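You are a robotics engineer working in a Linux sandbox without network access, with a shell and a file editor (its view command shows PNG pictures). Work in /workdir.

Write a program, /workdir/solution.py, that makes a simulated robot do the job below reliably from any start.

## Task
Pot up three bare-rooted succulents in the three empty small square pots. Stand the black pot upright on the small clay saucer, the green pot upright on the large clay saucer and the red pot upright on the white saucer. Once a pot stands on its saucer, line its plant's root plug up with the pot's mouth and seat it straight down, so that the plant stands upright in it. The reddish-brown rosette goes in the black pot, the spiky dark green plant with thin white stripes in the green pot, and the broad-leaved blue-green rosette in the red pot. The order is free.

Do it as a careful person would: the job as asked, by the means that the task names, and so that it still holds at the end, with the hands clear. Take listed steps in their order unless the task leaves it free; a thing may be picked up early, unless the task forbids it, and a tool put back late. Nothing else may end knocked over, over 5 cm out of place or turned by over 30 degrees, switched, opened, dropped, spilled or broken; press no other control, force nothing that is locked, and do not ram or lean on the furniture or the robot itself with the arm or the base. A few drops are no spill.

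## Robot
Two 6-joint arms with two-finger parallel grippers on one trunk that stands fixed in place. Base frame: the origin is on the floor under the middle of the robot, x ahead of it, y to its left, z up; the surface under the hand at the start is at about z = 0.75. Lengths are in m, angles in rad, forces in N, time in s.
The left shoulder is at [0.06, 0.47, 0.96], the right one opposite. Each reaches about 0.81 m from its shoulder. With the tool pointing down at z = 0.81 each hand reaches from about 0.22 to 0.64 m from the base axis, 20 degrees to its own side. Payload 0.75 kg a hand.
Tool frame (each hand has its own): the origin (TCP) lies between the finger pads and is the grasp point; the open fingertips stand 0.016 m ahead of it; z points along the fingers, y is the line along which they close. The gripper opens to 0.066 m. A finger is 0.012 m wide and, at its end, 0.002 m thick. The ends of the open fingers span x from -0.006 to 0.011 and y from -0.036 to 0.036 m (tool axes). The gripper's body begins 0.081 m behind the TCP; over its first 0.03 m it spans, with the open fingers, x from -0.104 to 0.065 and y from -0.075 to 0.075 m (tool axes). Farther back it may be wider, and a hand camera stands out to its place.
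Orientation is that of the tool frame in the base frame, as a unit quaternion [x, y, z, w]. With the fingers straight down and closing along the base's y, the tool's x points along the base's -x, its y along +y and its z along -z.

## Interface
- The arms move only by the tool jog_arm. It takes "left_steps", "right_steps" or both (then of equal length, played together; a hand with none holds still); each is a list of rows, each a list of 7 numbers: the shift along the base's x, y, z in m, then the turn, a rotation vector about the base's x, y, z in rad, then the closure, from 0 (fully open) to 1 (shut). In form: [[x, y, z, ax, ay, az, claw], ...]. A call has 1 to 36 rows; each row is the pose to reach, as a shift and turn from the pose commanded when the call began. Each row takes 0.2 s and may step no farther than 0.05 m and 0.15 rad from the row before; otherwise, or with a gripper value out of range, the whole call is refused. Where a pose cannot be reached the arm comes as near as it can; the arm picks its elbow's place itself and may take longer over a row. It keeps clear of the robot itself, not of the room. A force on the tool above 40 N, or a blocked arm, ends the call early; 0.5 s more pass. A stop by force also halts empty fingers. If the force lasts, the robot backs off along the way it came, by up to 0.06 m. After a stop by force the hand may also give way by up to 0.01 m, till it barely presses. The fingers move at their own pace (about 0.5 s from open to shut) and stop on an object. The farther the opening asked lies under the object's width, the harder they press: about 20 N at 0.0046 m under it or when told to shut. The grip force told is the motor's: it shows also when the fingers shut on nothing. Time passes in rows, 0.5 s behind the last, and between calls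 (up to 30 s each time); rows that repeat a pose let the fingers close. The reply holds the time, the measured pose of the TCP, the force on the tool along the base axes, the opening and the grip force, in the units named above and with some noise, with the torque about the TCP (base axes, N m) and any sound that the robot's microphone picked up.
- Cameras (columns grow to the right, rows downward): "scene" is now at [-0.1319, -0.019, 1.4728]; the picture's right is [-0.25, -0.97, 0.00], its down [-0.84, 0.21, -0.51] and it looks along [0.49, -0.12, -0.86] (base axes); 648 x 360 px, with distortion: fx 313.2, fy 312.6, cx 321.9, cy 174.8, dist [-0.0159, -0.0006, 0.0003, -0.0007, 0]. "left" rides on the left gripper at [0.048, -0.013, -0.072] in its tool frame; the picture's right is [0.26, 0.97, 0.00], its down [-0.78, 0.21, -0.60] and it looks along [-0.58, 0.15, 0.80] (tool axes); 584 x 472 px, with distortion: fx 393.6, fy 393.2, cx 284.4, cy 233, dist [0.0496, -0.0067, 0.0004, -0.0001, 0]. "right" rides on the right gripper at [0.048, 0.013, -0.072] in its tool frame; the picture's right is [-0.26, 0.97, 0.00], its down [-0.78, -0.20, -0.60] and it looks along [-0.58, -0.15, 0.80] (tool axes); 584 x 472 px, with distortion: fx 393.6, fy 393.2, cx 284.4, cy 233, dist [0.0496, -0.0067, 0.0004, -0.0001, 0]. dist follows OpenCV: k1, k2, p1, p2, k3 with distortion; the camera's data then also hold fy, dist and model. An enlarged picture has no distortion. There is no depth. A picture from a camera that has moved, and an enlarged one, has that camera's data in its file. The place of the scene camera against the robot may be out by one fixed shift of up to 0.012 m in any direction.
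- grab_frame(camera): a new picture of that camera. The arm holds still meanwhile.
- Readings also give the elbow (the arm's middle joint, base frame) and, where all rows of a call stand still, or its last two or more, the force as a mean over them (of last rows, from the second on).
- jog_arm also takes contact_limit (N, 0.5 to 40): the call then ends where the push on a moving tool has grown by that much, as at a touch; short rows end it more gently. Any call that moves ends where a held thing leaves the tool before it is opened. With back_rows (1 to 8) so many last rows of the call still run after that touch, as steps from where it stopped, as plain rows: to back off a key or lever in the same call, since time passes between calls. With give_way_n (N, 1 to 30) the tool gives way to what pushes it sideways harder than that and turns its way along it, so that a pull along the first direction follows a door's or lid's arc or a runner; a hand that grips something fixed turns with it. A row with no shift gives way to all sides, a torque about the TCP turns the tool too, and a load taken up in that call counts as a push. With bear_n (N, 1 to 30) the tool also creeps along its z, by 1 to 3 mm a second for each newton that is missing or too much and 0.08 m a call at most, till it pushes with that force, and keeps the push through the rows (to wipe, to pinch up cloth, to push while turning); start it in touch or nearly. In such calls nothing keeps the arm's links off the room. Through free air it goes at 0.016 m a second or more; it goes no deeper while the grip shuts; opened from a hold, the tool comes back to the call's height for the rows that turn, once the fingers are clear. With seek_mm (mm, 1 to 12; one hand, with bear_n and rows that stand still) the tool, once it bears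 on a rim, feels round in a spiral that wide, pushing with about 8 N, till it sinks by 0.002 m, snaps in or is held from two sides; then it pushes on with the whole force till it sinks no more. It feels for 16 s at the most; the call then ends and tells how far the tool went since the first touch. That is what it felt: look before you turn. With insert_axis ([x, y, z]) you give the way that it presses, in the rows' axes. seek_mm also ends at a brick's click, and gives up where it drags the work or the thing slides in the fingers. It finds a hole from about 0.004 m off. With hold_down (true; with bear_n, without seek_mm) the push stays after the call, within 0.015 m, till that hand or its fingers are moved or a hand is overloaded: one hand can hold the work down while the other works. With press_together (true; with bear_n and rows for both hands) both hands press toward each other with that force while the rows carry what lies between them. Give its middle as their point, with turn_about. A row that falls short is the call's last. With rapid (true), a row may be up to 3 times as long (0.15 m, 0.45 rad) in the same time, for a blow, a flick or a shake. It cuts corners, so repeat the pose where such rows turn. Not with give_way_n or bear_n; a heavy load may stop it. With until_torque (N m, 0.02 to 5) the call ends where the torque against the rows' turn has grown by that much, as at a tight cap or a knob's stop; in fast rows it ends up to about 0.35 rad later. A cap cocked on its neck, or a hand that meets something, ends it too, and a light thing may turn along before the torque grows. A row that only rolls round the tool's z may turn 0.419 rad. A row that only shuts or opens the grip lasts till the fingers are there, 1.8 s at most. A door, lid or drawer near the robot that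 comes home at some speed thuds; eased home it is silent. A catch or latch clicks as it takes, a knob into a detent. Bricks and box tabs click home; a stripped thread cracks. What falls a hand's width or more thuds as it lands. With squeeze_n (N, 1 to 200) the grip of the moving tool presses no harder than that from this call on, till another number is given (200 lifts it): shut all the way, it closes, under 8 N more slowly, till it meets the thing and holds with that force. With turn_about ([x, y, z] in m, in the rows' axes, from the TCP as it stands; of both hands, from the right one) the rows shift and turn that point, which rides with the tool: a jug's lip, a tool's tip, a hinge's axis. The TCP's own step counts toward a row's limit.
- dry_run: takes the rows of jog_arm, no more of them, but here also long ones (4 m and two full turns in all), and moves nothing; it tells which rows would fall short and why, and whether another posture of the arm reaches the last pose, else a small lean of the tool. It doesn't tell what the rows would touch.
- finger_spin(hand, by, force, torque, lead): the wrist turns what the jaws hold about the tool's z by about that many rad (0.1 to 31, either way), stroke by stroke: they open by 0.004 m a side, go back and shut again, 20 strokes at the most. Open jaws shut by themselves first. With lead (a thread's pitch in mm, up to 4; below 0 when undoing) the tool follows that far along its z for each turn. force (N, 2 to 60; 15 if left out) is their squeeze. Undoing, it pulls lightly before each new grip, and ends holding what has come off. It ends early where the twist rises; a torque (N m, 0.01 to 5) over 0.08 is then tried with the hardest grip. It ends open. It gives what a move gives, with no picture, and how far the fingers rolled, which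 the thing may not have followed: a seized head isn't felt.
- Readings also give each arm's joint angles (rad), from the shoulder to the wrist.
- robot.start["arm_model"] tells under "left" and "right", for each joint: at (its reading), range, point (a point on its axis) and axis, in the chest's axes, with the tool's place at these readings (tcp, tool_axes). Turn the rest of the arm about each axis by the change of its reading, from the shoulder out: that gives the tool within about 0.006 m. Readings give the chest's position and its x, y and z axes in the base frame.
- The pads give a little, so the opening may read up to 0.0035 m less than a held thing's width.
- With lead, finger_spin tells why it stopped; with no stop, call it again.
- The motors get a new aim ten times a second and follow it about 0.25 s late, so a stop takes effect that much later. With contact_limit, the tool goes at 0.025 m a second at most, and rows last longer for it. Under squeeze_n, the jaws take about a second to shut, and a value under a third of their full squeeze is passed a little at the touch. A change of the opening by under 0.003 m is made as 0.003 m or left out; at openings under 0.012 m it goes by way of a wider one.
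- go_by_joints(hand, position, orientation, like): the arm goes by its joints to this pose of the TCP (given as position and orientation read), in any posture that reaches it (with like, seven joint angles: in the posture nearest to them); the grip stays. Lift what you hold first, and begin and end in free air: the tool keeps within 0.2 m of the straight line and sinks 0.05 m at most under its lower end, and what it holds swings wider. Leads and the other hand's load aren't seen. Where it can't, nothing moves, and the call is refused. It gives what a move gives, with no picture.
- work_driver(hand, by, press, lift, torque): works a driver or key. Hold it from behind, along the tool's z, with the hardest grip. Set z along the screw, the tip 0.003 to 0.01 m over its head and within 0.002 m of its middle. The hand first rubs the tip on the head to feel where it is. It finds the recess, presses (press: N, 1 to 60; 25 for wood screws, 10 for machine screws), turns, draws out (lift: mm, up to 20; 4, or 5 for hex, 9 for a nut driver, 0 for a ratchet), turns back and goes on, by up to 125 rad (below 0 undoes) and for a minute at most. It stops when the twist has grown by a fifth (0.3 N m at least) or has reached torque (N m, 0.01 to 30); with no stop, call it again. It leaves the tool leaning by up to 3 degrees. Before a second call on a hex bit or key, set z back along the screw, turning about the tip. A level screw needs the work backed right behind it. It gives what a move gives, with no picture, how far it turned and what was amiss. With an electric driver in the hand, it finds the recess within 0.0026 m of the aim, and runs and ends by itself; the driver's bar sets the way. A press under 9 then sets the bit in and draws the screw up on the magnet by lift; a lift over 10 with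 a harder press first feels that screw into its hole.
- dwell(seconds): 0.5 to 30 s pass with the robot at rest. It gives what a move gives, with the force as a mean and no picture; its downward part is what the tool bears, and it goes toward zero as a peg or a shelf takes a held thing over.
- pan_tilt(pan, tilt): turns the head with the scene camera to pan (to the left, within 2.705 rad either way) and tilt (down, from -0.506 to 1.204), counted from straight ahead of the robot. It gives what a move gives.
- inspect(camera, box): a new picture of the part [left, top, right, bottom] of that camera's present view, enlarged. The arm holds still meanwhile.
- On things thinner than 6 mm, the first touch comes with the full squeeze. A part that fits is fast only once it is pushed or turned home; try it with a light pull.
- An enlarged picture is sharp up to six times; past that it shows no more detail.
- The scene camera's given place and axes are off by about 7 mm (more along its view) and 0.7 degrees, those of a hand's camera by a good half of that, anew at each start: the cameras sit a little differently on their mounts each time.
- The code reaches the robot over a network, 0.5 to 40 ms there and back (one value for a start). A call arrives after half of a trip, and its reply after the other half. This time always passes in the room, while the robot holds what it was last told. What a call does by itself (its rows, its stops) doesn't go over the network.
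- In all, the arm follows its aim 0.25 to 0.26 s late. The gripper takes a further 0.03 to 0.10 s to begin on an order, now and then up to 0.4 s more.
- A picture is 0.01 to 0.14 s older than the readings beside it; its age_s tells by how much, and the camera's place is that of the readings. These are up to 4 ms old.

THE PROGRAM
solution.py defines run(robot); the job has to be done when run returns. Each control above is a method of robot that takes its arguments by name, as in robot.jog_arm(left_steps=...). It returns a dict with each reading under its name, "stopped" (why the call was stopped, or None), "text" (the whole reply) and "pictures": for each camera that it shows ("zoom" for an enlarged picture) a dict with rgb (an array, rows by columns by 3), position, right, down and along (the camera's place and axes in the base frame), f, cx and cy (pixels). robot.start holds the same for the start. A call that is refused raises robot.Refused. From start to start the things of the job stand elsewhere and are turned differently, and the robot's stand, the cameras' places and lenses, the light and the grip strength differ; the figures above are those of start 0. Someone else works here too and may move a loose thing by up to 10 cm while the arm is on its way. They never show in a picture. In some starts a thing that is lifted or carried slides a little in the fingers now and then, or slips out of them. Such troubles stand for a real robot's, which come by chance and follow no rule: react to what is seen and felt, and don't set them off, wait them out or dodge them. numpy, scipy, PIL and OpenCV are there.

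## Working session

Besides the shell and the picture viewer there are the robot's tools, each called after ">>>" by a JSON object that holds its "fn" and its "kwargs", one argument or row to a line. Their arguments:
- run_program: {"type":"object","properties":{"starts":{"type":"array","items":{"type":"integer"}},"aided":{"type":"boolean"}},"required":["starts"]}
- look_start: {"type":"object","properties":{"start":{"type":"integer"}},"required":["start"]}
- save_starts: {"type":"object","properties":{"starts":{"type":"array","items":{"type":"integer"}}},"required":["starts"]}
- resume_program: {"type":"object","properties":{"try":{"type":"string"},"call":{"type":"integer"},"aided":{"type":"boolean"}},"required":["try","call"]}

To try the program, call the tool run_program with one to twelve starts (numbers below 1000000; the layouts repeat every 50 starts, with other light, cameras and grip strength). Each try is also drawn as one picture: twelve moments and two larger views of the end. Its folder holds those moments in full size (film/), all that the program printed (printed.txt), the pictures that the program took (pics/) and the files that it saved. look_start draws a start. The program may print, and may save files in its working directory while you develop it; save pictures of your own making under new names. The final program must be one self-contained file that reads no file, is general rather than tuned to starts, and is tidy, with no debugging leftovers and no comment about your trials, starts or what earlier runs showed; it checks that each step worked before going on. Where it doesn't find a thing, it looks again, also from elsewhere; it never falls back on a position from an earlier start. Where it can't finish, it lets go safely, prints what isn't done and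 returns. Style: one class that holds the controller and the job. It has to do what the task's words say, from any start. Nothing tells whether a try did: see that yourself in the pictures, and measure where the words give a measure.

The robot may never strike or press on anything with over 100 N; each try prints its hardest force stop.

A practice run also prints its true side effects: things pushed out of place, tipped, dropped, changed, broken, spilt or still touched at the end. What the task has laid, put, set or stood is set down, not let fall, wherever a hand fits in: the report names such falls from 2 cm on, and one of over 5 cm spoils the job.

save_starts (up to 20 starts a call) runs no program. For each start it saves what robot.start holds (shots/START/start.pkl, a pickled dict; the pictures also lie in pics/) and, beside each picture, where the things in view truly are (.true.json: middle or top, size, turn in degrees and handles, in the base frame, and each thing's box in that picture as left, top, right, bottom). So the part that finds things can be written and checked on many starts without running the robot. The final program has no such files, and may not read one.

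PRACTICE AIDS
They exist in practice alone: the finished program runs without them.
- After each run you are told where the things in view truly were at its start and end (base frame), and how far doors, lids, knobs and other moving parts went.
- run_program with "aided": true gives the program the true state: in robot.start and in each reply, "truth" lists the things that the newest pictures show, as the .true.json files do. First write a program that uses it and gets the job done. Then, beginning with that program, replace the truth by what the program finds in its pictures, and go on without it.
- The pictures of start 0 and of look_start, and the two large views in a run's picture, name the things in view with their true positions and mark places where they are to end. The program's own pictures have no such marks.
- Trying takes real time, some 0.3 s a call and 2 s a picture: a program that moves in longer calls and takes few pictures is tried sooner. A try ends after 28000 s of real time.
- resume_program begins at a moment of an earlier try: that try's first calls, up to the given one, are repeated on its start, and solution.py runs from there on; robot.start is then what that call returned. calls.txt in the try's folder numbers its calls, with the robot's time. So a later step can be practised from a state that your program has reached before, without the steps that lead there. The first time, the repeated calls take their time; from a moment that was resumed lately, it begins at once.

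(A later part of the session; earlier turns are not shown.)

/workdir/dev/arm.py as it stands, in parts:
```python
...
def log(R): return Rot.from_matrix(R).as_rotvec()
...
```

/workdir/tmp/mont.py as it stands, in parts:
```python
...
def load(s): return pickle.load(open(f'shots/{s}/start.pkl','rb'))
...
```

```bash
cd /workdir; cat dev/devlib.py dev/vis.py dev/kin.py dev/arm.py dev/build.py dev/e5.py
```

```text
import numpy as np, pickle
from scipy.spatial.transform import Rotation as Rot
DOWN = np.array([[-1.,0,0],[0,1,0],[0,0,-1]])
def Rz(a): return Rot.from_rotvec([0,0,a]).as_matrix()
def tool_R(yaw, pitch=0.0):
    return Rz(yaw) @ Rot.from_rotvec([0,-pitch,0]).as_matrix() @ DOWN
class Dev:
    def __init__(s, robot):
        s.robot = robot; s.last = robot.start; s.log = []
        s.truth = {t['name']: t for t in robot.start.get('truth', []) if 'centre' in t}
        s.claw = {'left': 0., 'right': 0.}
        s.cmd = {h: s.pose(h) for h in ('left','right')}
    def pose(s, h):
        return np.array(s.last[h+'_position']), Rot.from_quat(s.last[h+'_orientation']).as_matrix()
    def upd(s, r):
        if 'time_s' in r: s.last = r
        for t in r.get('truth', []):
            if 'centre' in t: s.truth[t['name']] = t
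        return r
    def shift(s, h, dp, w, step=0.04, ang=0.14, hold=0, **kw):
        n = max(1, int(np.ceil(max(np.linalg.norm(dp)/step, np.linalg.norm(w)/ang))))
        k = int(np.ceil(n/30)); n = int(np.ceil(n/k))
        for _ in range(k):
            rows = [[*(np.array(dp)*i/n/k), *(np.array(w)*i/n/k), s.claw[h]] for i in range(1, n+1)]
            rows += [rows[-1]]*hold
            r = s.upd(s.robot.jog_arm(**{h+'_steps': [[float(v) for v in x] for x in rows]}, **kw))
            if r['stopped']: print('STOP', r['stopped']); break
        p, R = s.cmd[h]
        s.cmd[h] = (p+dp, Rot.from_rotvec(w).as_matrix() @ R)
        if r['stopped']: s.cmd[h] = s.pose(h)
        return r
    def goto(s, h, p, R, fix=0, **kw):
        p0, R0 = s.cmd[h]
        r = s.shift(h, np.array(p)-p0, Rot.from_matrix(R @ R0.T).as_rotvec(), **kw)
        for _ in range(fix):
            p0, R0 = s.pose(h)
            r = s.shift(h, np.array(p)-p0, Rot.from_matrix(R @ R0.T).as_rotvec())
        p0, R0 = s.pose(h)
        print(h, 'goto', np.round(p,3), 'err mm', np.round((p0-p)*1e3,1), 'deg', np.round(np.degrees(Rot.from_matrix(R0 @ R.T).as_rotvec()),1), 'F', s.last[h+'_wrist_force'])
        return r
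    def grip(s, h, c, n=5, **kw):
        s.claw[h] = c
        r = s.upd(s.robot.jog_arm(**{h+'_steps': [[0,0,0,0,0,0,c]]*n}, **kw))
        print(h, 'grip', c, 'width', r[h+'_gripper_width'], 'force', r[h+'_finger_force'], r['stopped'])
        return r
    def rec(s, r, cam, tag):
        s.upd(r)
        pic = dict(next(iter(r['pictures'].values())))
        s.log.append(dict(tag=tag, cam=cam, pic=pic, read={k: v for k, v in s.last.items() if k not in ('pictures','truth','text')}, truth=dict(s.truth), claw=dict(s.claw)))
        return pic
    def grab(s, cam, tag=''): return s.rec(s.robot.grab_frame(camera=cam), cam, tag)
    def zoom(s, cam, box, tag=''): return s.rec(s.robot.inspect(camera=cam, box=[int(v) for v in box]), cam, tag)
    def save(s, name='log.pkl'):
        st = {k: v for k, v in s.robot.start.items()}
        pickle.dump(dict(start=st, log=s.log), open(name, 'wb'))
def proj(c, p):
    d = np.array(p) - c['position']
    z = d @ c['along']
    return c['cx'] + c['f'] * (d @ c['right']) / z, c['cy'] + c['f'] * (d @ c['down']) / z
def near90(a, ref): return ref + (a - ref + np.pi/4) % (np.pi/2) - np.pi/4
import numpy as np, cv2, pickle
from scipy.spatial.transform import Rotation as Rot
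from scipy import ndimage
def rv(w): return Rot.from_rotvec(w).as_matrix()
def Rz(a):
    c,s=np.cos(a),np.sin(a); return np.array([[c,-s,0],[s,c,0],[0,0,1.]])
class Cam:
    def __init__(s,pic):
        s.rgb=pic['rgb']; s.p=np.array(pic['position'],float)
        R=np.column_stack([pic['right'],pic['down'],pic['along']]); u,_,v=np.linalg.svd(R); s.R=u@v
        s.f=np.array([pic['f'],pic.get('fy',pic['f'])]); s.c=np.array([pic['cx'],pic['cy']]); s.dist=np.array(pic.get('dist',np.zeros(5)),float)
        s.h,s.w=s.rgb.shape[:2]
    def moved(s,x):
        import copy; c=copy.copy(s); c.p=s.p+x[:3]; c.R=rv(x[3:6])@s.R; return c
    def proj(s,P):
        q=(np.asarray(P)-s.p)@s.R; z=np.maximum(q[...,2],1e-3); x=q[...,0]/z; y=q[...,1]/z
        k1,k2,p1,p2,_=s.dist; r2=np.minimum(x*x+y*y,2.0); g=1+k1*r2+k2*r2*r2
        return np.stack([x*g+2*p1*x*y+p2*(r2+2*x*x),y*g+p1*(r2+2*y*y)+2*p2*x*y],-1)*s.f+s.c
    def ray(s,uv):
        uv=np.asarray(uv,float).reshape(-1,1,2); K=np.array([[s.f[0],0,s.c[0]],[0,s.f[1],s.c[1]],[0,0,1]])
        n=cv2.undistortPoints(uv,K,s.dist).reshape(-1,2); return np.c_[n,np.ones(len(n))]@s.R.T
    def onz(s,uv,z):
        d=s.ray(uv); return s.p+d*((z-s.p[2])/d[:,2])[:,None]
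def rsq(a,r,z,n=8,m=3):
    pts=[];tan=[]
    for k in range(4):
        R=Rz(k*np.pi/2)
        for t in (np.arange(n)+.5)/n*2-1: pts.append(R@[a,t*(a-r),z]); tan.append(R@[0,1,0])
        for t in (np.arange(m)+.5)/m*np.pi/2: pts.append(R@[a-r+r*np.cos(t),a-r+r*np.sin(t),z]); tan.append(R@[-np.sin(t),np.cos(t),0])
    return np.array(pts),np.array(tan)
def circ(r,z,n=72):
    t=np.arange(n)*2*np.pi/n; return np.c_[r*np.cos(t),r*np.sin(t),0*t+z],np.c_[-np.sin(t),np.cos(t),0*t]
def sample(img,uv):
    sh=uv.shape[:-1]; u=uv.reshape(-1,2).astype(np.float32); n=len(u); k=-(-n//1024); u=np.vstack([u,np.zeros((k*1024-n,2),np.float32)]).reshape(k,1024,2)
    o=cv2.remap(img,u[...,0],u[...,1],cv2.INTER_LINEAR,borderMode=cv2.BORDER_REPLICATE)
    return o.reshape(k*1024,*img.shape[2:])[:n].reshape(*sh,*img.shape[2:])
def draw(img,cam,P,col=(0,255,255),sc=1):
    for u in cam.proj(P):
        if np.all(np.abs(u)<3000): cv2.circle(img,tuple(np.round(((u+.5)*sc-.5)*16).astype(int)),14,col,-1,cv2.LINE_AA,4)

TINT={'red':(1,-.5,-.5),'green':(-1,1,0),'black':(-1,0,.3),'clay':(1,0,-.3),'white':(.2,.3,.5),'plug':(-.6,-.3,-.1)}
def logimg(rgb,s=0.8): return np.log(cv2.GaussianBlur(rgb.astype(np.float32),(0,0),s)+12)
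class Shape:
    def __init__(s,rings,tint,rim=False):
        s.rings=rings; s.V=np.vstack(rings); s.tint=tint; s.rim=rim
def ring_sq(a,r,z,m=4):
    t=np.linspace(0,np.pi/2,m); q=np.c_[a-r+r*np.cos(t),a-r+r*np.sin(t),0*t+z]
    return np.vstack([q@Rz(k*np.pi/2).T for k in range(4)])
def outline(cam,V,step=4.0):
    """points on the silhouette of the convex body V: weights into V and inward normals"""
    u=cam.proj(V); idx=cv2.convexHull(u.astype(np.float32),returnPoints=False).ravel()
    a,b=idx,np.roll(idx,-1); L=np.linalg.norm(u[b]-u[a],axis=1); cum=np.r_[0,np.cumsum(L)]
    n=int(np.clip(cum[-1]/step,24,160)); s=(np.arange(n)+.5)/n*cum[-1]; k=np.searchsorted(cum,s)-1; t=(s-cum[k])/L[k]
    d=(u[b]-u[a])[k]/L[k,None]; nrm=np.c_[-d[:,1],d[:,0]]
    if np.mean(np.sum(nrm*(u.mean(0)-u[a[k]]),1))<0: nrm=-nrm
    return a[k],b[k],t,nrm
def finger_mask(cam,hand,width=0.066):
    m=np.zeros((cam.h,cam.w),np.uint8)
    if hand=='right': polys=[[(0,265),(150,172),(175,205),(125,472),(0,472)],[(403,106),(584,112),(584,472),(403,150)]]
    else: polys=[[(0,116),(162,104),(162,150),(0,450)],[(412,170),(584,275),(584,472),(445,472),(392,205)]]
    for p in polys: cv2.fillPoly(m,[np.array(p,np.int32)],1)
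    return cv2.dilate(m,np.ones((15,15),np.uint8))
def edge_search(phi,u,nrm,rng,mask=None):
    s=np.arange(-rng,rng+.01,.5); P=u[:,None]+s[None,:,None]*nrm[:,None]; tg=np.c_[nrm[:,1],-nrm[:,0]][:,None]
    g=sum(sample(phi,P+nrm[:,None]+k*tg)-sample(phi,P-nrm[:,None]+k*tg) for k in(-1,0,1))/3
    j=np.argmax(g*np.exp(-.5*(s/rng)**2),1); j=np.clip(j,1,len(s)-2); i=np.arange(len(u))
    a,b,c=g[i,j-1],g[i,j],g[i,j+1]; den=a-2*b+c; off=np.where(den<-1e-6,.5*(a-c)/np.where(den<-1e-6,den,-1),0).clip(-1,1)
    return s[j]+.5*off,b
import numpy as np
from scipy.spatial.transform import Rotation as Rot
J6=[0,1,3,4,5,6]
def fk(model,q,chest=np.array([0,0,.96])):
    R=np.eye(3); t=np.zeros(3); pts=[];axs=[]
    for j in J6:
        p=R@np.array(model['point'][j])+t; a=R@np.array(model['axis'][j]); a/=np.linalg.norm(a); pts.append(p+chest); axs.append(a)
        D=Rot.from_rotvec(a*(q[j]-model['at'][j])).as_matrix(); R=D@R; t=D@(t-p)+p
    return R@np.array(model['tcp'])+t+chest,R@np.array(model['tool_axes']).T,np.array(pts),np.array(axs)
def jac(pts,axs,p): return np.vstack([np.cross(axs,p-pts).T,axs.T])
PLAY = np.array([.003, .016, .011, .003, .006, .006])
def log(R): return Rot.from_matrix(R).as_rotvec()
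class Ctl(Dev):
    def __init__(s, robot):
        super().__init__(robot)
        s.model = robot.start['arm_model']; s.bias = {h: np.zeros(6) for h in s.model}; s.play = {h: PLAY.copy() for h in s.model}
        s.err = {h: (np.zeros(3), np.eye(3)) for h in s.model}; s.moves = []
    def fk(s, h, q):
        z = np.zeros(7); z[J6] = q; return fk(s.model[h], z)
    def ik(s, h, p, R, q):
        q = np.array(q, float)
        for i in range(30):
            p0, R0, pts, axs = s.fk(h, q); e = np.r_[p-p0, log(R @ R0.T)]
            if np.abs(e).max() < 1e-5: break
            J = jac(pts, axs, p0); dq = np.linalg.solve(J.T @ J + 1e-5*np.eye(6), J.T @ e); q += dq/max(1, np.abs(dq).max()/.3)
        return q
    def q(s, h): return s.ik(h, *s.pose(h), np.array(s.last[h+'_joint angles'])[J6])
    def move(s, h, p, R, speed=.025, hold=1, learn=True, **kw):
        p0, R0 = s.pose(h); q0 = s.q(h); pc, Rc = s.cmd[h]; lag = s.ik(h, pc, Rc, q0) - q0; w = log(R @ R0.T)
        n = int(np.clip(np.ceil(1.57*max(np.linalg.norm(p-p0)/speed, np.linalg.norm(w)/.1)), 2, 32)); rows = []; q = q0; sign = np.zeros(6); ref = q0.copy()
        for t in (1-np.cos(np.pi*np.arange(1, n+1)/n))/2:
            q = s.ik(h, p0+t*(p-p0), rv(t*w) @ R0, q); go = np.abs(q-ref) > .0007; sign[go] = np.sign(q-ref)[go]; ref[go] = q[go]
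            want = s.bias[h] + sign*s.play[h]; lag = np.where(sign != 0, want, np.clip(lag, s.bias[h]-s.play[h], s.bias[h]+s.play[h]))
            pp, RR, *_ = s.fk(h, q+lag); rows.append([*map(float, pp-pc), *map(float, log(RR @ Rc.T)), s.claw[h]])
        r = s.upd(s.robot.jog_arm(**{h+'_steps': rows + rows[-1:]*hold}, **kw))
        if r['stopped']: print('STOP', r['stopped']); s.cmd[h] = s.pose(h); return r
        s.cmd[h] = (pp, RR); q1 = s.q(h); e = q - q1
        s.moves.append((h, q-q0, e, sign, lag))
        if learn: s.bias[h] += e*.7; s.play[h] = np.clip(s.play[h] + .3*e*sign, .3*PLAY, 2*PLAY)
        return r
    def true(s, h):
        p, R = s.pose(h); return p + s.err[h][0], s.err[h][1] @ R
    def go(s, h, p, R, tol=.001, tries=3, **kw):
        pr, Rr = p - s.err[h][0], s.err[h][1].T @ R; es = []
        for i in range(tries):
            r = s.move(h, pr, Rr, **kw); e = s.pose(h)[0] - pr; es.append(np.round(e*1e3, 1).tolist())
            if np.linalg.norm(e) < tol or r['stopped']: break
        print(h, 'go', np.round(p, 3), es, np.round(np.degrees(log(s.pose(h)[1] @ Rr.T)), 1), s.last[h+'_wrist_force'])
        return r
    def look(s, h, tag=''):
        cam = Cam(s.grab(h, tag)); p, R = s.pose(h)
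        O = [(place(V, s.truth[n]), t) for n, (V, t) in SHAPES.items() if s.truth[n]['tilt'] < 2]
        x, C, a, b = fit_cam(cam, O, finger_mask(cam, h)); c = cam.moved(x)
        Rt = c.R @ NOM[h][1].T; pt = c.p - Rt @ (NOM[h][0] + s.mount[h]); s.err[h] = (pt-p, Rt @ R.T)
        print('   look', a, b, np.round((pt-p)*1e3, 1), np.round(np.degrees(log(Rt @ R.T)), 1))
OFF = {'red houseleek': (-.0015, .0015), 'zebra haworthia': (-.002, .0006), 'blue echeveria': (-.0024, .0043)}
def plug(t): return np.r_[t['centre'][:2], .75] + Rz(np.radians(t['yaw'])) @ [*OFF[t['name']], 0]
import sys,re,pickle
src=open('dev/devlib.py').read()+open('dev/vis.py').read()+open('dev/kin.py').read()+open('dev/truthfit.py').read().replace('from vis import *','').replace('def shapes','def shapes0')
c=open('dev/calib.py').read(); src+=c[c.index('NAMES='):c.index('class Im')]+f"SHAPES=shapes(np.array({pickle.load(open('dev/calib.pkl','rb'))['q'].round(5).tolist()}))\n"
c=open('dev/fing.py').read(); src+=c[c.index('NOM='):c.index('def fingerV')]+"NOM={h:(p,Rot.from_matrix(R).as_matrix()) for h,(p,R) in NOM.items()}\n"
m=pickle.load(open('dev/mount.pkl','rb')); src+="MOUNT="+repr({(int(k[0].split('start')[1]),k[1]):v[:3].round(5).tolist() for k,v in m.items()})+"\n"
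src+=open('dev/arm.py').read()+open(sys.argv[1]).read()
open('solution.py','w').write(src)
def run(robot):
    d = Ctl(robot); d.mount = {h: np.array(MOUNT[3, h]) for h in ('left', 'right')}
    for h, sg in (('left', -1), ('right', 1)): d.go(h, np.array([0.33, -0.44*sg, 1.03]), tool_R(0.1*sg), tries=1)
    d.upd(robot.pan_tilt(pan=0.0, tilt=0.93)); sc = d.grab('scene')
    for h, n in (('left', 'red houseleek'), ('left', 'zebra haworthia'), ('right', 'blue echeveria')):
        for k in range(2):
            t = d.truth[n]; c = plug(t); sg = 1 if h == 'right' else -1
            az = np.arctan2(c[1]+.47*sg, c[0]-.06); y0 = np.radians(t['yaw']) + k*np.pi/2; yaw = az*.5 + (y0-az*.5+np.pi/2) % np.pi - np.pi/2
            R = tool_R(yaw, 0.15); print('==', n, k, np.degrees(yaw), t)
            d.go(h, c+[0, 0, .15], R, tries=1); d.look(h, n); d.go(h, c+[0, 0, .135], R); 
            d.go(h, c+[0, 0, .036+.016], R, speed=.012, tries=1); d.grab(h, 'down')
            u = proj(sc, c+[0, 0, .06]); box = [u[0]-54, u[1]-30, u[0]+54, u[1]+30]
            print(d.truth[n])
            d.grip(h, 1, n=8, squeeze_n=6); d.grab(h, 'shut'); d.zoom('scene', box, 'shut'); print(d.truth[n])
            d.go(h, c+[0, 0, .07], R, speed=.012, tries=1); d.grab(h, 'up'); print(d.truth[n], d.last[h+'_gripper_width'])
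            d.go(h, c+[0, 0, .052], R, speed=.012, tries=1); d.grip(h, 0); d.go(h, c+[0, 0, .16], R, speed=.012, tries=1); d.grab('scene'); print(d.truth[n])
        d.go(h, np.array([0.33, -0.44*sg, 1.03]), tool_R(0.1*sg), tries=1)
    d.save(); pickle.dump(d.moves, open('moves.pkl', 'wb'))
```

```bash
cd /workdir; cat dev/truthfit.py dev/calib.py dev/fing.py dev/views.py dev/plugfit.py dev/armfit.py tmp/show.py tmp/grid.py; ls runs/009_start3 runs/009_start3/pics runs/009_start3/film
```

```text
from vis import *
POT=dict(a=0.0255,r=0.005,b=0.0195,rb=0.004)
def shapes(P=POT):
    pot=[ring_sq(P['b'],P['rb'],0),ring_sq(P['a'],P['r'],0.058)]
    return {'plant saucer':Shape([circ(.040,0)[0],circ(.05,.0185)[0],circ(.0495,.02)[0]],'clay'),'clay saucer':Shape([circ(.06,0)[0],circ(.075,.026)[0],circ(.074,.028)[0]],'clay'),
    'white saucer':Shape([circ(.055,0)[0],circ(.0888,.021)[0]],'white'),
    'red houseleek nursery pot':Shape(pot,'black'),'zebra haworthia nursery pot':Shape(pot,'green'),'blue echeveria nursery pot':Shape(pot,'red')}
def fit_cam(cam,objs,mask=None,prior=(0.015,0.08),search=40,rngs=(8,5,3,3,2),x0=None):
    lg=logimg(cam.rgb); phi={k:lg@np.array(v,np.float32) for k,v in TINT.items()}
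    if mask is None: mask=np.zeros((cam.h,cam.w),np.uint8)
    mask=mask.copy(); mask[:3]=mask[-3:]=1; mask[:,:3]=mask[:,-3:]=1
    def pts(c):
        out=[]
        for V,tint in objs:
            if np.min((V-c.p)@c.R[:,2])<0.03: continue
            u=c.proj(V)
            if u[:,0].max()<0 or u[:,1].max()<0 or u[:,0].min()>c.w or u[:,1].min()>c.h: continue
            a,b,t,n=outline(c,V); out.append((V[a]*(1-t[:,None])+V[b]*t[:,None],n,tint))
        return out
    x=np.zeros(6) if x0 is None else x0.copy()
    if search:
        c=cam.moved(x); sh=np.stack(np.meshgrid(*[np.arange(-search,search+1,2.)]*2),-1).reshape(-1,2); sc=np.zeros(len(sh))
        for P,n,tint in pts(c):
            u=c.proj(P)[None]+sh[:,None]; ph=cv2.GaussianBlur(phi[tint],(0,0),2)
            sc+=(np.clip(sample(ph,u+4*n)-sample(ph,u-4*n),-.1,.5)*(sample(mask,u)==0)).sum(1)
        d=sh[np.argmax(sc)]; x[3:]+=c.R@np.array([d[1]/c.f[1],-d[0]/c.f[0],0])
    W=np.diag(1/np.repeat(prior,3)**2)
    for rng in rngs:
        c=cam.moved(x); PP=[];NN=[];UU=[];GG=[]
        for P,n,tint in pts(c):
            u=c.proj(P); ok=sample(mask,u)==0
            if ok.sum()<4: continue
            d,g=edge_search(phi[tint],u[ok],n[ok],rng); k=g>0.08
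            PP.append(P[ok][k]);NN.append(n[ok][k]);UU.append((u[ok]+d[:,None]*n[ok])[k]);GG.append(g[k])
        if not PP: return x,None,0,0
        P,n,U,g=map(np.concatenate,(PP,NN,UU,GG))
        for it in range(4):
            f=lambda x:np.sum((cam.moved(x).proj(P)-U)*n,1)
            r=f(x); J=np.column_stack([(f(x+1e-5*e)-r)/1e-5 for e in np.eye(6)])
            w=np.minimum(g/.3,1)/(1+(r/(rng/4))**2)**2*0.3
            H=J.T@(J*w[:,None])+W; x=x-np.linalg.solve(H,J.T@(w*r)+W@x)
    return x,np.linalg.inv(H),int(np.sum(np.abs(r)<1)),len(r)
def objs_of(truth,SH=None):
    SH=SH or shapes()
    return [(SH[n].V@Rz(np.radians(t['yaw'])).T+[*t['centre'][:2],t['foot_top_z'][0]],SH[n].tint) for n,t in truth.items() if n in SH and t['tilt']<3]
import sys,glob; sys.path[:0]=['dev','tmp']
from vis import *
np.set_printoptions(precision=2,suppress=True,linewidth=200)
NAMES=['a','r','b','rb','hp', 's1b','s1r','s1h','s1t', 's2b','s2r','s2h','s2t','s3b','s3r','s3h']
P0=np.array([.0255,.007,.0202,.006,.0575, .043,.0501,.0186,.0497, .064,.0751,.0255,.0745,.055,.0895,.0195])
def shapes(q):
    P=dict(zip(NAMES,q)); c=lambda r,z:circ(r,z,48)[0]
    pot=np.vstack([ring_sq(P['b'],P['rb'],0),ring_sq(P['a'],P['r'],P['hp'])])
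    return {'plant saucer':(np.vstack([c(P['s1b'],0),c(P['s1r'],P['s1h']),c(P['s1t'],.02)]),'clay'),'clay saucer':(np.vstack([c(P['s2b'],0),c(P['s2r'],P['s2h']),c(P['s2t'],.028)]),'clay'),
    'white saucer':(np.vstack([c(P['s3b'],0),c(P['s3r'],P['s3h'])]),'white'),
    'red houseleek nursery pot':(pot,'black'),'zebra haworthia nursery pot':(pot,'green'),'blue echeveria nursery pot':(pot,'red')}
def place(V,t): return V@Rz(np.radians(t['yaw'])).T+[*t['centre'][:2],t['foot_top_z'][0]]
class Im:
    def __init__(s,e):
        s.e=e; s.cam=Cam(e['pic']); lg=logimg(s.cam.rgb); s.lg=lg.astype(np.float16)
        m=finger_mask(s.cam,e['cam']) if e['cam']!='scene' else np.zeros((s.cam.h,s.cam.w),np.uint8)
        m[:4]=m[-4:]=1; m[:,:4]=m[:,-4:]=1; s.mask=m
    def phi(s,t): return s.lg.astype(np.float32)@np.array(TINT[t],np.float32)
    def pts(s,c,SH):
        for n,(V,tint) in SH.items():
            t=s.e['truth'][n]; W=place(V,t)
            if np.min((W-c.p)@c.R[:,2])<0.03: continue
            u=c.proj(W)
            if u[:,0].max()<0 or u[:,1].max()<0 or u[:,0].min()>c.w or u[:,1].min()>c.h: continue
            a,b,k,nr=outline(c,W); yield n,a,b,k[:,None],nr,W[a]*(1-k[:,None])+W[b]*k[:,None],tint
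    def coarse(s,x,SH,search):
        c=s.cam.moved(x); sh=np.stack(np.meshgrid(*[np.arange(-search,search+1,2.)]*2),-1).reshape(-1,2); sc=np.zeros(len(sh))
        for n,a,b,k,nr,P,tint in s.pts(c,SH):
            u=c.proj(P[::2])[None]+sh[:,None]; nr=nr[::2]; ph=cv2.GaussianBlur(s.phi(tint),(0,0),2)
            sc+=(np.clip(sample(ph,u+4*nr)-sample(ph,u-4*nr),-.1,.5)*(sample(s.mask,u)==0)).sum(1)
        d=sh[np.argmax(sc)]; x=x.copy(); x[3:]+=c.R@np.array([d[1]/c.f[1],-d[0]/c.f[0],0]); return x
    def match(s,x,SH,rng):
        c=s.cam.moved(x); out=[]
        for n,a,b,k,nr,P,tint in s.pts(c,SH):
            u=c.proj(P); ok=sample(s.mask,u)==0
            if ok.sum()<4: continue
            d,g=edge_search(s.phi(tint),u,nr,rng); ok&=g>0.08
            out.append((n,a[ok],b[ok],k[ok],nr[ok],(u+d[:,None]*nr)[ok],g[ok]))
        s.M=out
    def res(s,x,SH):
        c=s.cam.moved(x); r=[np.zeros(0)]
        for n,a,b,k,nr,U,g in s.M:
            V=SH[n][0]; r.append(np.sum((c.proj(place(V[a]*(1-k)+V[b]*k,s.e['truth'][n]))-U)*nr,1))
        return np.concatenate(r)
    def g(s): return np.concatenate([np.zeros(0)]+[m[-1] for m in s.M])
def lin(group,x,SH,rng,prior):
    f=lambda x,SH:np.concatenate([i.res(x,SH) for i in group]); r=f(x,SH); g=np.concatenate([i.g() for i in group])
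    J=np.column_stack([(f(x+1e-5*e,SH)-r)/1e-5 for e in np.eye(6)]); w=np.minimum(g/.3,1)/(1+(r/(rng/3))**2)**2*.3
    W=np.diag(1/np.repeat(prior,3)**2)
    return f,r,J,w,J.T@(J*w[:,None])+W,J.T@(w*r)+W@x
def solve(group,x,SH,rngs,prior):
    for rng in rngs:
        for i in group: i.match(x,SH,rng)
        for it in range(3):
            f,r,J,w,H,b=lin(group,x,SH,rng,prior); x=x-np.linalg.solve(H,b)
    return x,np.linalg.inv(H),int(np.sum(np.abs(r)<1)),len(r)
if __name__=='__main__':
    G=[]; q=P0.copy(); SH=shapes(q)
    for run in sorted(glob.glob('runs/006_start*')):
        L=pickle.load(open(run+'/log.pkl','rb'))['log']; I=[Im(e) for e in L]
        x=I[0].coarse(np.zeros(6),SH,16); x,*_=solve(I[:1],x,SH,(4,3,2),(.015,.03)); x,*_=solve(I[1:3],x,SH,(6,4,3),(.015,.03)); x,C,a,b=solve(I[1:9],x,SH,(5,3,3),(.015,.03))
        print(run,x*[1e3,1e3,1e3,57,57,57],a,b); G.append([run,list(range(1,9)),I[1:9],x,(.015,.03)])
        for k in range(9,len(I)):
            x=I[k].coarse(np.zeros(6),SH,44); x,C,a,b=solve(I[k:k+1],x,SH,(8,5,3,2),(.015,.08)); G.append([run,[k],I[k:k+1],x,(.015,.08)])
    for outer in range(9):
        Hs=np.diag(1/np.full(len(q),.002)**2); bs=Hs@(q-P0); SH=shapes(q); SD=[shapes(q+1e-5*e) for e in np.eye(len(q))]
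        for g in G:
            g[3],C,a,b=solve(g[2],g[3],SH,(3,),g[4]); g[5:]=[C,a,b]
            f,r,J,w,H,bb=lin(g[2],g[3],SH,3,g[4]); K=np.column_stack([(f(g[3],S)-r)/1e-5 for S in SD]); B=J.T@(K*w[:,None])
            Hs+=K.T@(K*w[:,None])-B.T@np.linalg.solve(H,B); bs+=K.T@(w*r)-B.T@np.linalg.solve(H,bb)
        q=q-np.linalg.solve(Hs,bs); print(dict(zip(NAMES,np.round(q*1e3,2).tolist())),sum(g[6] for g in G),sum(g[7] for g in G))
    pickle.dump(dict(q=q,G=[(g[0],g[1],g[3],g[5],g[6],g[7]) for g in G]),open('dev/calib.pkl','wb'))
import sys,glob; sys.path[:0]=['dev','tmp']
from vis import *; from grid import grid
np.set_printoptions(precision=2,suppress=True,linewidth=200)
NOM={'right':(np.array([.048,.0127,-.0724]),np.array([[-.2560,-.7765,-.576],[.9667,-.2047,-.153],[0.,-.596,.803]])),
     'left':(np.array([.048,-.0127,-.0724]),np.array([[.2560,-.7765,-.576],[.9667,.2047,.153],[0.,-.596,.803]]))}
def fingerV(q,sg,w):
    xa,t0,xb,xo,tb,zt,xc=q; zb=-.02
    V=np.array([[xa,0,zt],[-xa,0,zt],[xa,t0,zt],[-xa,t0,zt],[xb,0,zb],[-xc,0,zb],[xo,tb,zb],[-xo,tb,zb]]); V[:,1]=sg*(V[:,1]+w/2); return V
def pts(c,q,w):
    out=[]
    for sg in (-1,1):
        V=fingerV(q,sg,w); a,b,t,n=outline(c,V,3.); ok=(a<4)|(b<4); out.append((sg,a[ok],b[ok],t[ok,None],n[ok]))
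    return out
def P3(q,w,m): V=fingerV(q,m[0],w); return V[m[1]]*(1-m[3])+V[m[2]]*m[3]
def ev(lgs,u,n): return np.mean([np.minimum(np.linalg.norm(sample(l,u+n)-sample(l,u-n),axis=-1),.5) for l in lgs],0)
if __name__=='__main__':
    G=[]; q0=np.array([.006,.002,.012,.012,.02,.016,.012]); q=q0.copy()
    for run in sorted(glob.glob('runs/006_start*')):
        L=pickle.load(open(run+'/log.pkl','rb'))['log']
        for h in ('left','right'):
            E=[e for e in L if e['cam']==h]; rel=[]
            for e in E:
                cam=Cam(e['pic']); p=np.array(e['read'][h+'_position']); R=Rot.from_quat(e['read'][h+'_orientation']).as_matrix(); rel.append(np.r_[(cam.p-p)@R*1e3,np.degrees(Rot.from_matrix(R.T@cam.R@NOM[h][1].T).as_rotvec())])
            if len(G)<6: print(run,h,np.mean(rel,0),np.std(rel,0))
            cam.p=NOM[h][0]; cam.R=Rot.from_matrix(NOM[h][1]).as_matrix(); G.append(dict(run=run,h=h,cam=cam,lgs=[logimg(e['pic']['rgb']) for e in E],x=np.zeros(6)))
    w=.066; W=np.diag(1/np.repeat([.003,.005],3)**2)
    for outer,rng in enumerate((10,8,6,5,4,3,3,2,2,2,2,2)):
        Hs=np.diag(1/np.array([.002,.002,.01,.01,.01,.0001,.01])**2); bs=Hs@(q-q0); tot=[]
        for g in G:
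            if outer in(0,3):
                best=[]; g['x'][:]=0
                for dz in np.arange(-9,10,1.5)*1e-3:
                    c=g['cam'].moved(np.r_[g['cam'].R[:,2]*dz,0,0,0]); M=pts(c,q,w); P=np.vstack([P3(q,w,m) for m in M])[::3]; n=np.vstack([m[4] for m in M])[::3]
                    sh=np.stack(np.meshgrid(*[np.arange(-10,10.1,.7)*1e-3]*2),-1).reshape(-1,2)@c.R[:,:2].T
                    s=ev(g['lgs'][:3],c.proj(P[None]-sh[:,None]),3*n).mean(1); best.append((s.max(),*(sh[s.argmax()]+c.p-g['cam'].p)))
                g['x'][:3]=max(best)[1:]
            c=g['cam'].moved(g['x']); M=pts(c,q,w); n=np.vstack([m[4] for m in M]); u=c.proj(np.vstack([P3(q,w,m) for m in M])); s=np.arange(-rng,rng+.01,.25)
            e=ev(g['lgs'],u[:,None]+s[None,:,None]*n[:,None],n[:,None]); e=e*np.exp(-.5*(s/rng)**2); k=e**8; d=(k*s).sum(1)/k.sum(1); U=u+d[:,None]*n; ok=(u>3).all(1)&(u[:,0]<580)&(u[:,1]<468)
            f=lambda x,q:np.sum((g['cam'].moved(x).proj(np.vstack([P3(q,w,m) for m in M]))-U)*n,1)
            for it in range(3):
                r=f(g['x'],q); J=np.column_stack([(f(g['x']+1e-5*e,q)-r)/1e-5 for e in np.eye(6)]); ww=ok*.2/(1+(r/(rng/2))**2)**2; H=J.T@(J*ww[:,None])+W; bb=J.T@(ww*r)+W@g['x']
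                if it<2: g['x']=g['x']-np.linalg.solve(H,bb)
            K=np.column_stack([(f(g['x'],q+1e-5*e)-r)/1e-5 for e in np.eye(len(q))]); B=J.T@(K*ww[:,None]); Hs+=K.T@(K*ww[:,None])-B.T@np.linalg.solve(H,B); bs+=K.T@(ww*r)-B.T@np.linalg.solve(H,bb); tot.append(np.mean(np.abs(r[ok])<.7))
        q=q-np.linalg.solve(Hs,bs)
    print(q*1e3,np.array(tot))
    X=np.array([g['x'] for g in G])*[1e3,1e3,1e3,57,57,57]; print(X.mean(0),X.std(0))
    ims=[]
    for g in G[:4]:
        c=g['cam'].moved(g['x']); im=np.ascontiguousarray(c.rgb[...,::-1]); draw(im,c,np.vstack([P3(q,w,m) for m in pts(c,q,w)])[::2]); ims.append(im)
    grid(ims,'tmp/g.png',2,1); pickle.dump({(g['run'],g['h']):g['x'] for g in G},open('dev/mount.pkl','wb'))
    for g in G[:8]: print(g['run'],g['h'],g['x']*[1e3,1e3,1e3,57,57,57])
import sys,glob; sys.path[:0]=['dev','tmp']
from vis import *; from truthfit import finger_mask; from grid import grid
PL=['red houseleek','zebra haworthia','blue echeveria']
def crop(cam,c,half=.066,N=220):
    """virtual pinhole camera looking at c, upright"""
    d=c-cam.p; dist=np.linalg.norm(d); z=d/dist; x=np.cross(z,[0,0,1.]); x/=np.linalg.norm(x); y=np.cross(z,x); f=N/2/(half/dist)
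    v=Cam(dict(rgb=np.zeros((N,N,3),np.uint8),position=cam.p,right=x,down=y,along=z,f=f,cx=N/2-.5,cy=N/2-.5))
    g=np.stack(np.meshgrid(np.arange(N),np.arange(N)),-1).reshape(-1,2); u=cam.proj(cam.p+v.ray(g)).reshape(N,N,2).astype(np.float32)
    return v,u
if __name__=='__main__':
    C=pickle.load(open('dev/calib.pkl','rb')); out={n:[] for n in PL}; cur=None
    for run,ks,x,Cv,a,b in C['G']:
        if run!=cur: L=pickle.load(open(run+'/log.pkl','rb'))['log']; cur=run
        for k in ks:
            e=L[k]; cam=Cam(e['pic']).moved(x)
            for n in PL:
                if e['cam']=='scene' and e['tag']!=n: continue
                t=e['truth'][n]; o=np.array([*t['centre'][:2],.75]); c=o+[0,0,.048]; u=cam.proj(c)
                if not(40<u[0]<cam.w-40 and 30<u[1]<cam.h-40) or (e['cam']!='scene' and np.linalg.norm(c-cam.p)>.3): continue
                Jc=np.c_[np.eye(3),-np.cross(np.eye(3),c-cam.p).T*-1]; Jc=np.c_[np.eye(3),np.cross(np.eye(3),c-cam.p).T]; sd=np.sqrt(np.trace(Jc@Cv@Jc.T))
                if sd>.003: continue
                m=finger_mask(cam,e['cam']) if e['cam']!='scene' else np.zeros((cam.h,cam.w),np.uint8)
                v,uv=crop(cam,c); v.rgb=cv2.remap(cam.rgb,uv[...,0],uv[...,1],cv2.INTER_CUBIC); v.ok=cv2.remap(1-m,uv[...,0],uv[...,1],cv2.INTER_NEAREST)
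                if v.ok[50:170,50:170].mean()<.93: continue
                R=Rz(np.radians(t['yaw'])); v.p=(v.p-o)@R; v.R=R.T@v.R; v.src=(run,k,e['cam']); v.sd=sd
                v.others=[((np.array(s['centre'])-o)@R,m_) for m_,s in e['truth'].items() if m_!=n]
                v.az=np.degrees(np.arctan2(v.p[1],v.p[0])); v.el=np.degrees(np.arcsin(-v.R[2,2])); out[n].append(v)
    pickle.dump(out,open('dev/views.pkl','wb'))
    for i,n in enumerate(PL):
        V=sorted(out[n],key=lambda v:v.az); ims=[]; print(n,len(V))
        for v in V:
            im=(255*(v.rgb[...,::-1]/255.)**.7).astype(np.uint8).copy(); cv2.putText(im,f'{v.az:.0f} {v.el:.0f}',(2,12),0,.4,(0,255,255)); ims.append(im)
        grid(ims[:35],f'tmp/p{i}.png',7,1)
import sys; sys.path[:0]=['dev','tmp']
from views import *
from scipy.optimize import minimize
np.set_printoptions(precision=2,suppress=True,linewidth=200)
VW=pickle.load(open('dev/views.pkl','rb'))
def plugV(q): return np.vstack([ring_sq(q[3],q[5],0),ring_sq(q[2],q[5],q[4])])+[q[0],q[1],0]
ims=[]
for n in PL:
    V=VW[n]
    for v in V:
        g=cv2.morphologyEx(cv2.GaussianBlur(v.rgb,(0,0),.8),cv2.MORPH_OPEN,np.ones((5,5),np.uint8)); v.phi=logimg(g,.8)@np.array(TINT['plug'],np.float32)
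        lg=logimg(v.rgb,1); v.fol=cv2.dilate((((lg[...,1]-lg[...,0])>-.02) if n!=PL[0] else (lg[...,0]-lg[...,2])>.65).astype(np.uint8),np.ones((5,5),np.uint8))
    def sc(q):
        q=q*1e-3; W=plugV(q); s=0
        for v in V:
            a,b,t,nr=outline(v,W,2.); P=W[a]*(1-t[:,None])+W[b]*t[:,None]; u=v.proj(P); g=np.clip(sample(v.phi,u+1.5*nr)-sample(v.phi,u-1.5*nr),-.1,.3)
            s+=np.mean(g*(1-sample(v.fol.astype(np.float32),u)))
        return -s/len(V)
    best=None
    for ox in (-3,0,3):
        r=minimize(sc,[ox,0,22,17,48,4],method='Nelder-Mead',options=dict(initial_simplex=np.array([ox,0,22,17,48,4])+np.vstack([np.zeros(6),np.eye(6)*2]),maxfev=350))
        if best is None or r.fun<best.fun: best=r
    print(n,best.x,best.fun); W=plugV(best.x*1e-3)
    for v in [v for v in V if v.src[2]=='scene'][:5]:
        im=cv2.resize((255*(v.rgb[...,::-1]/255.)**.7).astype(np.uint8),None,fx=1.4,fy=1.4,interpolation=cv2.INTER_CUBIC); draw(im,v,W,sc=1.4); ims.append(im)
grid(ims,'tmp/g.png',5,1)
import sys; sys.path[:0]=['dev','tmp']
from vis import *; from kin import *
np.set_printoptions(precision=2,suppress=True,linewidth=200)
C=pickle.load(open('dev/calib.pkl','rb')); D={}
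for run,ks,x,Cv,a,b in C['G']:
    if len(ks)>1: continue
    if run not in D: D[run]=pickle.load(open(run+'/log.pkl','rb'))
rows=[]
for run,ks,x,Cv,a,b in C['G']:
    if len(ks)>1 or a<.6*b: continue
    e=D[run]['log'][ks[0]]; h=e['cam']; m=D[run]['start']['arm_model'][h]; q=e['read'][h+'_joint angles']
    p,R,pts,axs=fk(m,q); cam=Cam(e['pic']); J=jac(pts,axs,cam.p)
    M=np.zeros((6,6)); M[:3,:3]=M[3:,3:]=R
    # gravity torques of point masses at elbow, wrist, hand
    g=np.array([0,0,-9.81]); tq=lambda P,n:np.r_[np.sum(np.cross(P-pts[:n],g)*axs[:n],1),np.zeros(6-n)]
    tau=0.6*tq(pts[2],2)+0.6*tq(pts[4],4)+0.7*tq(p-.1*R[:,2],6)
    prior=np.diag(1/np.repeat([.015,.08],3)**2); Hm=np.linalg.inv(Cv)-prior
    xx=np.linalg.lstsq(Hm+prior*1e-3,np.linalg.inv(Cv)@x,rcond=None)[0]
    Cm=np.linalg.inv(Hm+prior*1e-3)+np.diag(np.repeat([.0005,.001],3)**2)
    rows.append(dict(key=(run,h),x=xx,C=Cm,J=J,M=M,tau=tau,q=q,fkerr=p-np.array(e['read'][h+'_position']),F=e['read'][h+'_wrist_force'],T=e['read'][h+'_wrist_torque'],p=p,pts=pts,axs=axs))
print('fk err',np.abs([r['fkerr'] for r in rows]).max(0)*1e3,len(rows))
pickle.dump(rows,open('dev/rows.pkl','wb'))
keys=sorted({r['key'] for r in rows}); n=len(keys)
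def fit(glob,sd_q=.03,play=0.):
    ng=glob(rows[0]).shape[1]; N=12*n+ng; H=np.diag(1/np.r_[np.tile(np.r_[[sd_q]*6,[.003]*3,[.006]*3],n),[1]*ng]**2); b=np.zeros(N); As=[]
    for r in rows:
        A=np.zeros((6,N)); k=keys.index(r['key']); A[:,12*k:12*k+6]=r['J']; A[:,12*k+6:12*k+12]=r['M']; A[:,12*n:]=glob(r); W=np.linalg.inv(r['C']+r['J']@r['J'].T*play**2); H+=A.T@W@A; b+=A.T@W@r['x']; As.append((A,W))
    z=np.linalg.solve(H,b); res=[r['x']-A@z for r,(A,W) in zip(rows,As)]; chi=[e@W@e for e,(A,W) in zip(res,As)]
    print('chi2 mean',np.mean(chi),'median',np.median(chi),'glob',z[12*n:]*1e3)
    return z,res
fit(lambda r:np.zeros((6,0)))
z,res=fit(lambda r:r['J']*r['tau'])
for k,key in enumerate(keys): print(key,np.degrees(z[12*k:12*k+6]),z[12*k+6:12*k+9]*1e3,np.degrees(z[12*k+9:12*k+12]))
for r,e in list(zip(rows,res))[:24]: print(r['key'][1],e*[1e3,1e3,1e3,57,57,57],np.sqrt(np.diag(r['C']))*[1e3,1e3,1e3,57,57,57],np.degrees(np.linalg.solve(r['J'],e)))
import sys,pickle,cv2,numpy as np
sys.path.insert(0,'/workdir/tmp'); from grid import grid
L=pickle.load(open(sys.argv[1]+'/log.pkl','rb'))['log']
idx=eval(sys.argv[2]); cols=int(sys.argv[3]); sc=float(sys.argv[4])
ims=[]
for i in idx:
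    im=np.ascontiguousarray(L[i]['pic']['rgb'][...,::-1]); cv2.putText(im,f"{i} {L[i]['tag']}",(5,18),0,0.55,(0,255,255),1); ims.append(im)
grid(ims,'/workdir/tmp/g.png',cols,sc)
import sys,cv2,numpy as np
def grid(files,out,cols=2,scale=1.0):
    ims=[cv2.imread(f) if isinstance(f,str) else f for f in files]
    ims=[cv2.resize(i,None,fx=scale,fy=scale,interpolation=cv2.INTER_AREA) if scale!=1 else i for i in ims]
    h=max(i.shape[0] for i in ims); w=max(i.shape[1] for i in ims)
    rows=(len(ims)+cols-1)//cols
    m=np.zeros((rows*h,cols*w,3),np.uint8)
    for k,i in enumerate(ims):
        r,c=divmod(k,cols); m[r*h:r*h+i.shape[0],c*w:c*w+i.shape[1]]=i
    cv2.imwrite(out,m)
if __name__=='__main__':
    grid(sys.argv[4:],sys.argv[1],int(sys.argv[2]),float(sys.argv[3]))
runs/009_start3:
calls.txt
film
film.png
log.pkl
moves.pkl
pics
printed.txt
solution.py

runs/009_start3/film:
00_0s.png
01_16s.png
02_29s.png
03_42s.png
04_60s.png
05_74s.png
06_90s.png
07_108s.png
08_122s.png
09_149s.png
10_157s.png
11_176s.png

runs/009_start3/pics:
000_left.json
000_left.png
000_right.json
000_right.png
000_scene.json
000_scene.png
005_scene.json
005_scene.png
008_left.json
008_left.png
014_left.json
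014_left.png
016_left.json
016_left.png
017_zoom.json
017_zoom.png
019_left.json
019_left.png
025_scene.json
025_scene.png
028_left.json
028_left.png
033_left.json
033_left.png
035_left.json
035_left.png
036_zoom.json
036_zoom.png
038_left.json
038_left.png
044_scene.json
044_scene.png
048_left.json
048_left.png
053_left.json
053_left.png
056_left.json
056_left.png
057_zoom.json
057_zoom.png
059_left.json
059_left.png
064_scene.json
064_scene.png
067_left.json
067_left.png
071_left.json
071_left.png
074_left.json
074_left.png
075_zoom.json
075_zoom.png
077_left.json
077_left.png
082_scene.json
082_scene.png
087_right.json
087_right.png
091_right.json
091_right.png
094_right.json
094_right.png
095_zoom.json
095_zoom.png
097_right.json
097_right.png
102_scene.json
102_scene.png
104_right.json
104_right.png
110_right.json
110_right.png
112_right.json
112_right.png
113_zoom.json
113_zoom.png
115_right.json
115_right.png
120_scene.json
120_scene.png
```

View /workdir/start0/pics/000_scene.png

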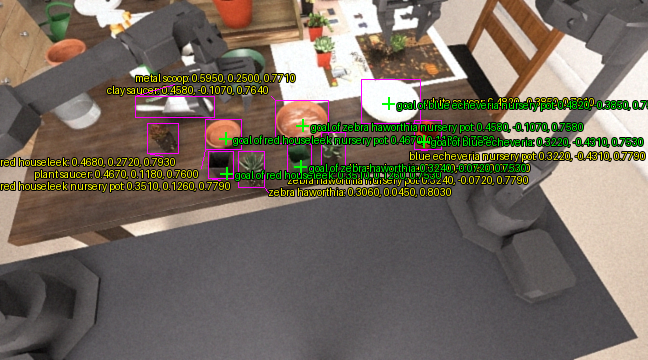

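```bash
cd /workdir; python3 - <<'E'
import pickle
L=pickle.load(open('runs/009_start3/log.pkl','rb'))['log']
print([(i,e['cam'],e['tag']) for i,e in enumerate(L)])
E
python3 tmp/show.py runs/009_start3 "[1,2,3,4,7,8,9,10,13,14,15,16]" 4 0.62
```

```text
[(0, 'scene', ''), (1, 'left', 'red houseleek'), (2, 'left', 'down'), (3, 'left', 'shut'), (4, 'scene', 'shut'), (5, 'left', 'up'), (6, 'scene', ''), (7, 'left', 'red houseleek'), (8, 'left', 'down'), (9, 'left', 'shut'), (10, 'scene', 'shut'), (11, 'left', 'up'), (12, 'scene', ''), (13, 'left', 'zebra haworthia'), (14, 'left', 'down'), (15, 'left', 'shut'), (16, 'scene', 'shut'), (17, 'left', 'up'), (18, 'scene', ''), (19, 'left', 'zebra haworthia'), (20, 'left', 'down'), (21, 'left', 'shut'), (22, 'scene', 'shut'), (23, 'left', 'up'), (24, 'scene', ''), (25, 'right', 'blue echeveria'), (26, 'right', 'down'), (27, 'right', 'shut'), (28, 'scene', 'shut'), (29, 'right', 'up'), (30, 'scene', ''), (31, 'right', 'blue echeveria'), (32, 'right', 'down'), (33, 'right', 'shut'), (34, 'scene', 'shut'), (35, 'right', 'up'), (36, 'scene', '')]
```

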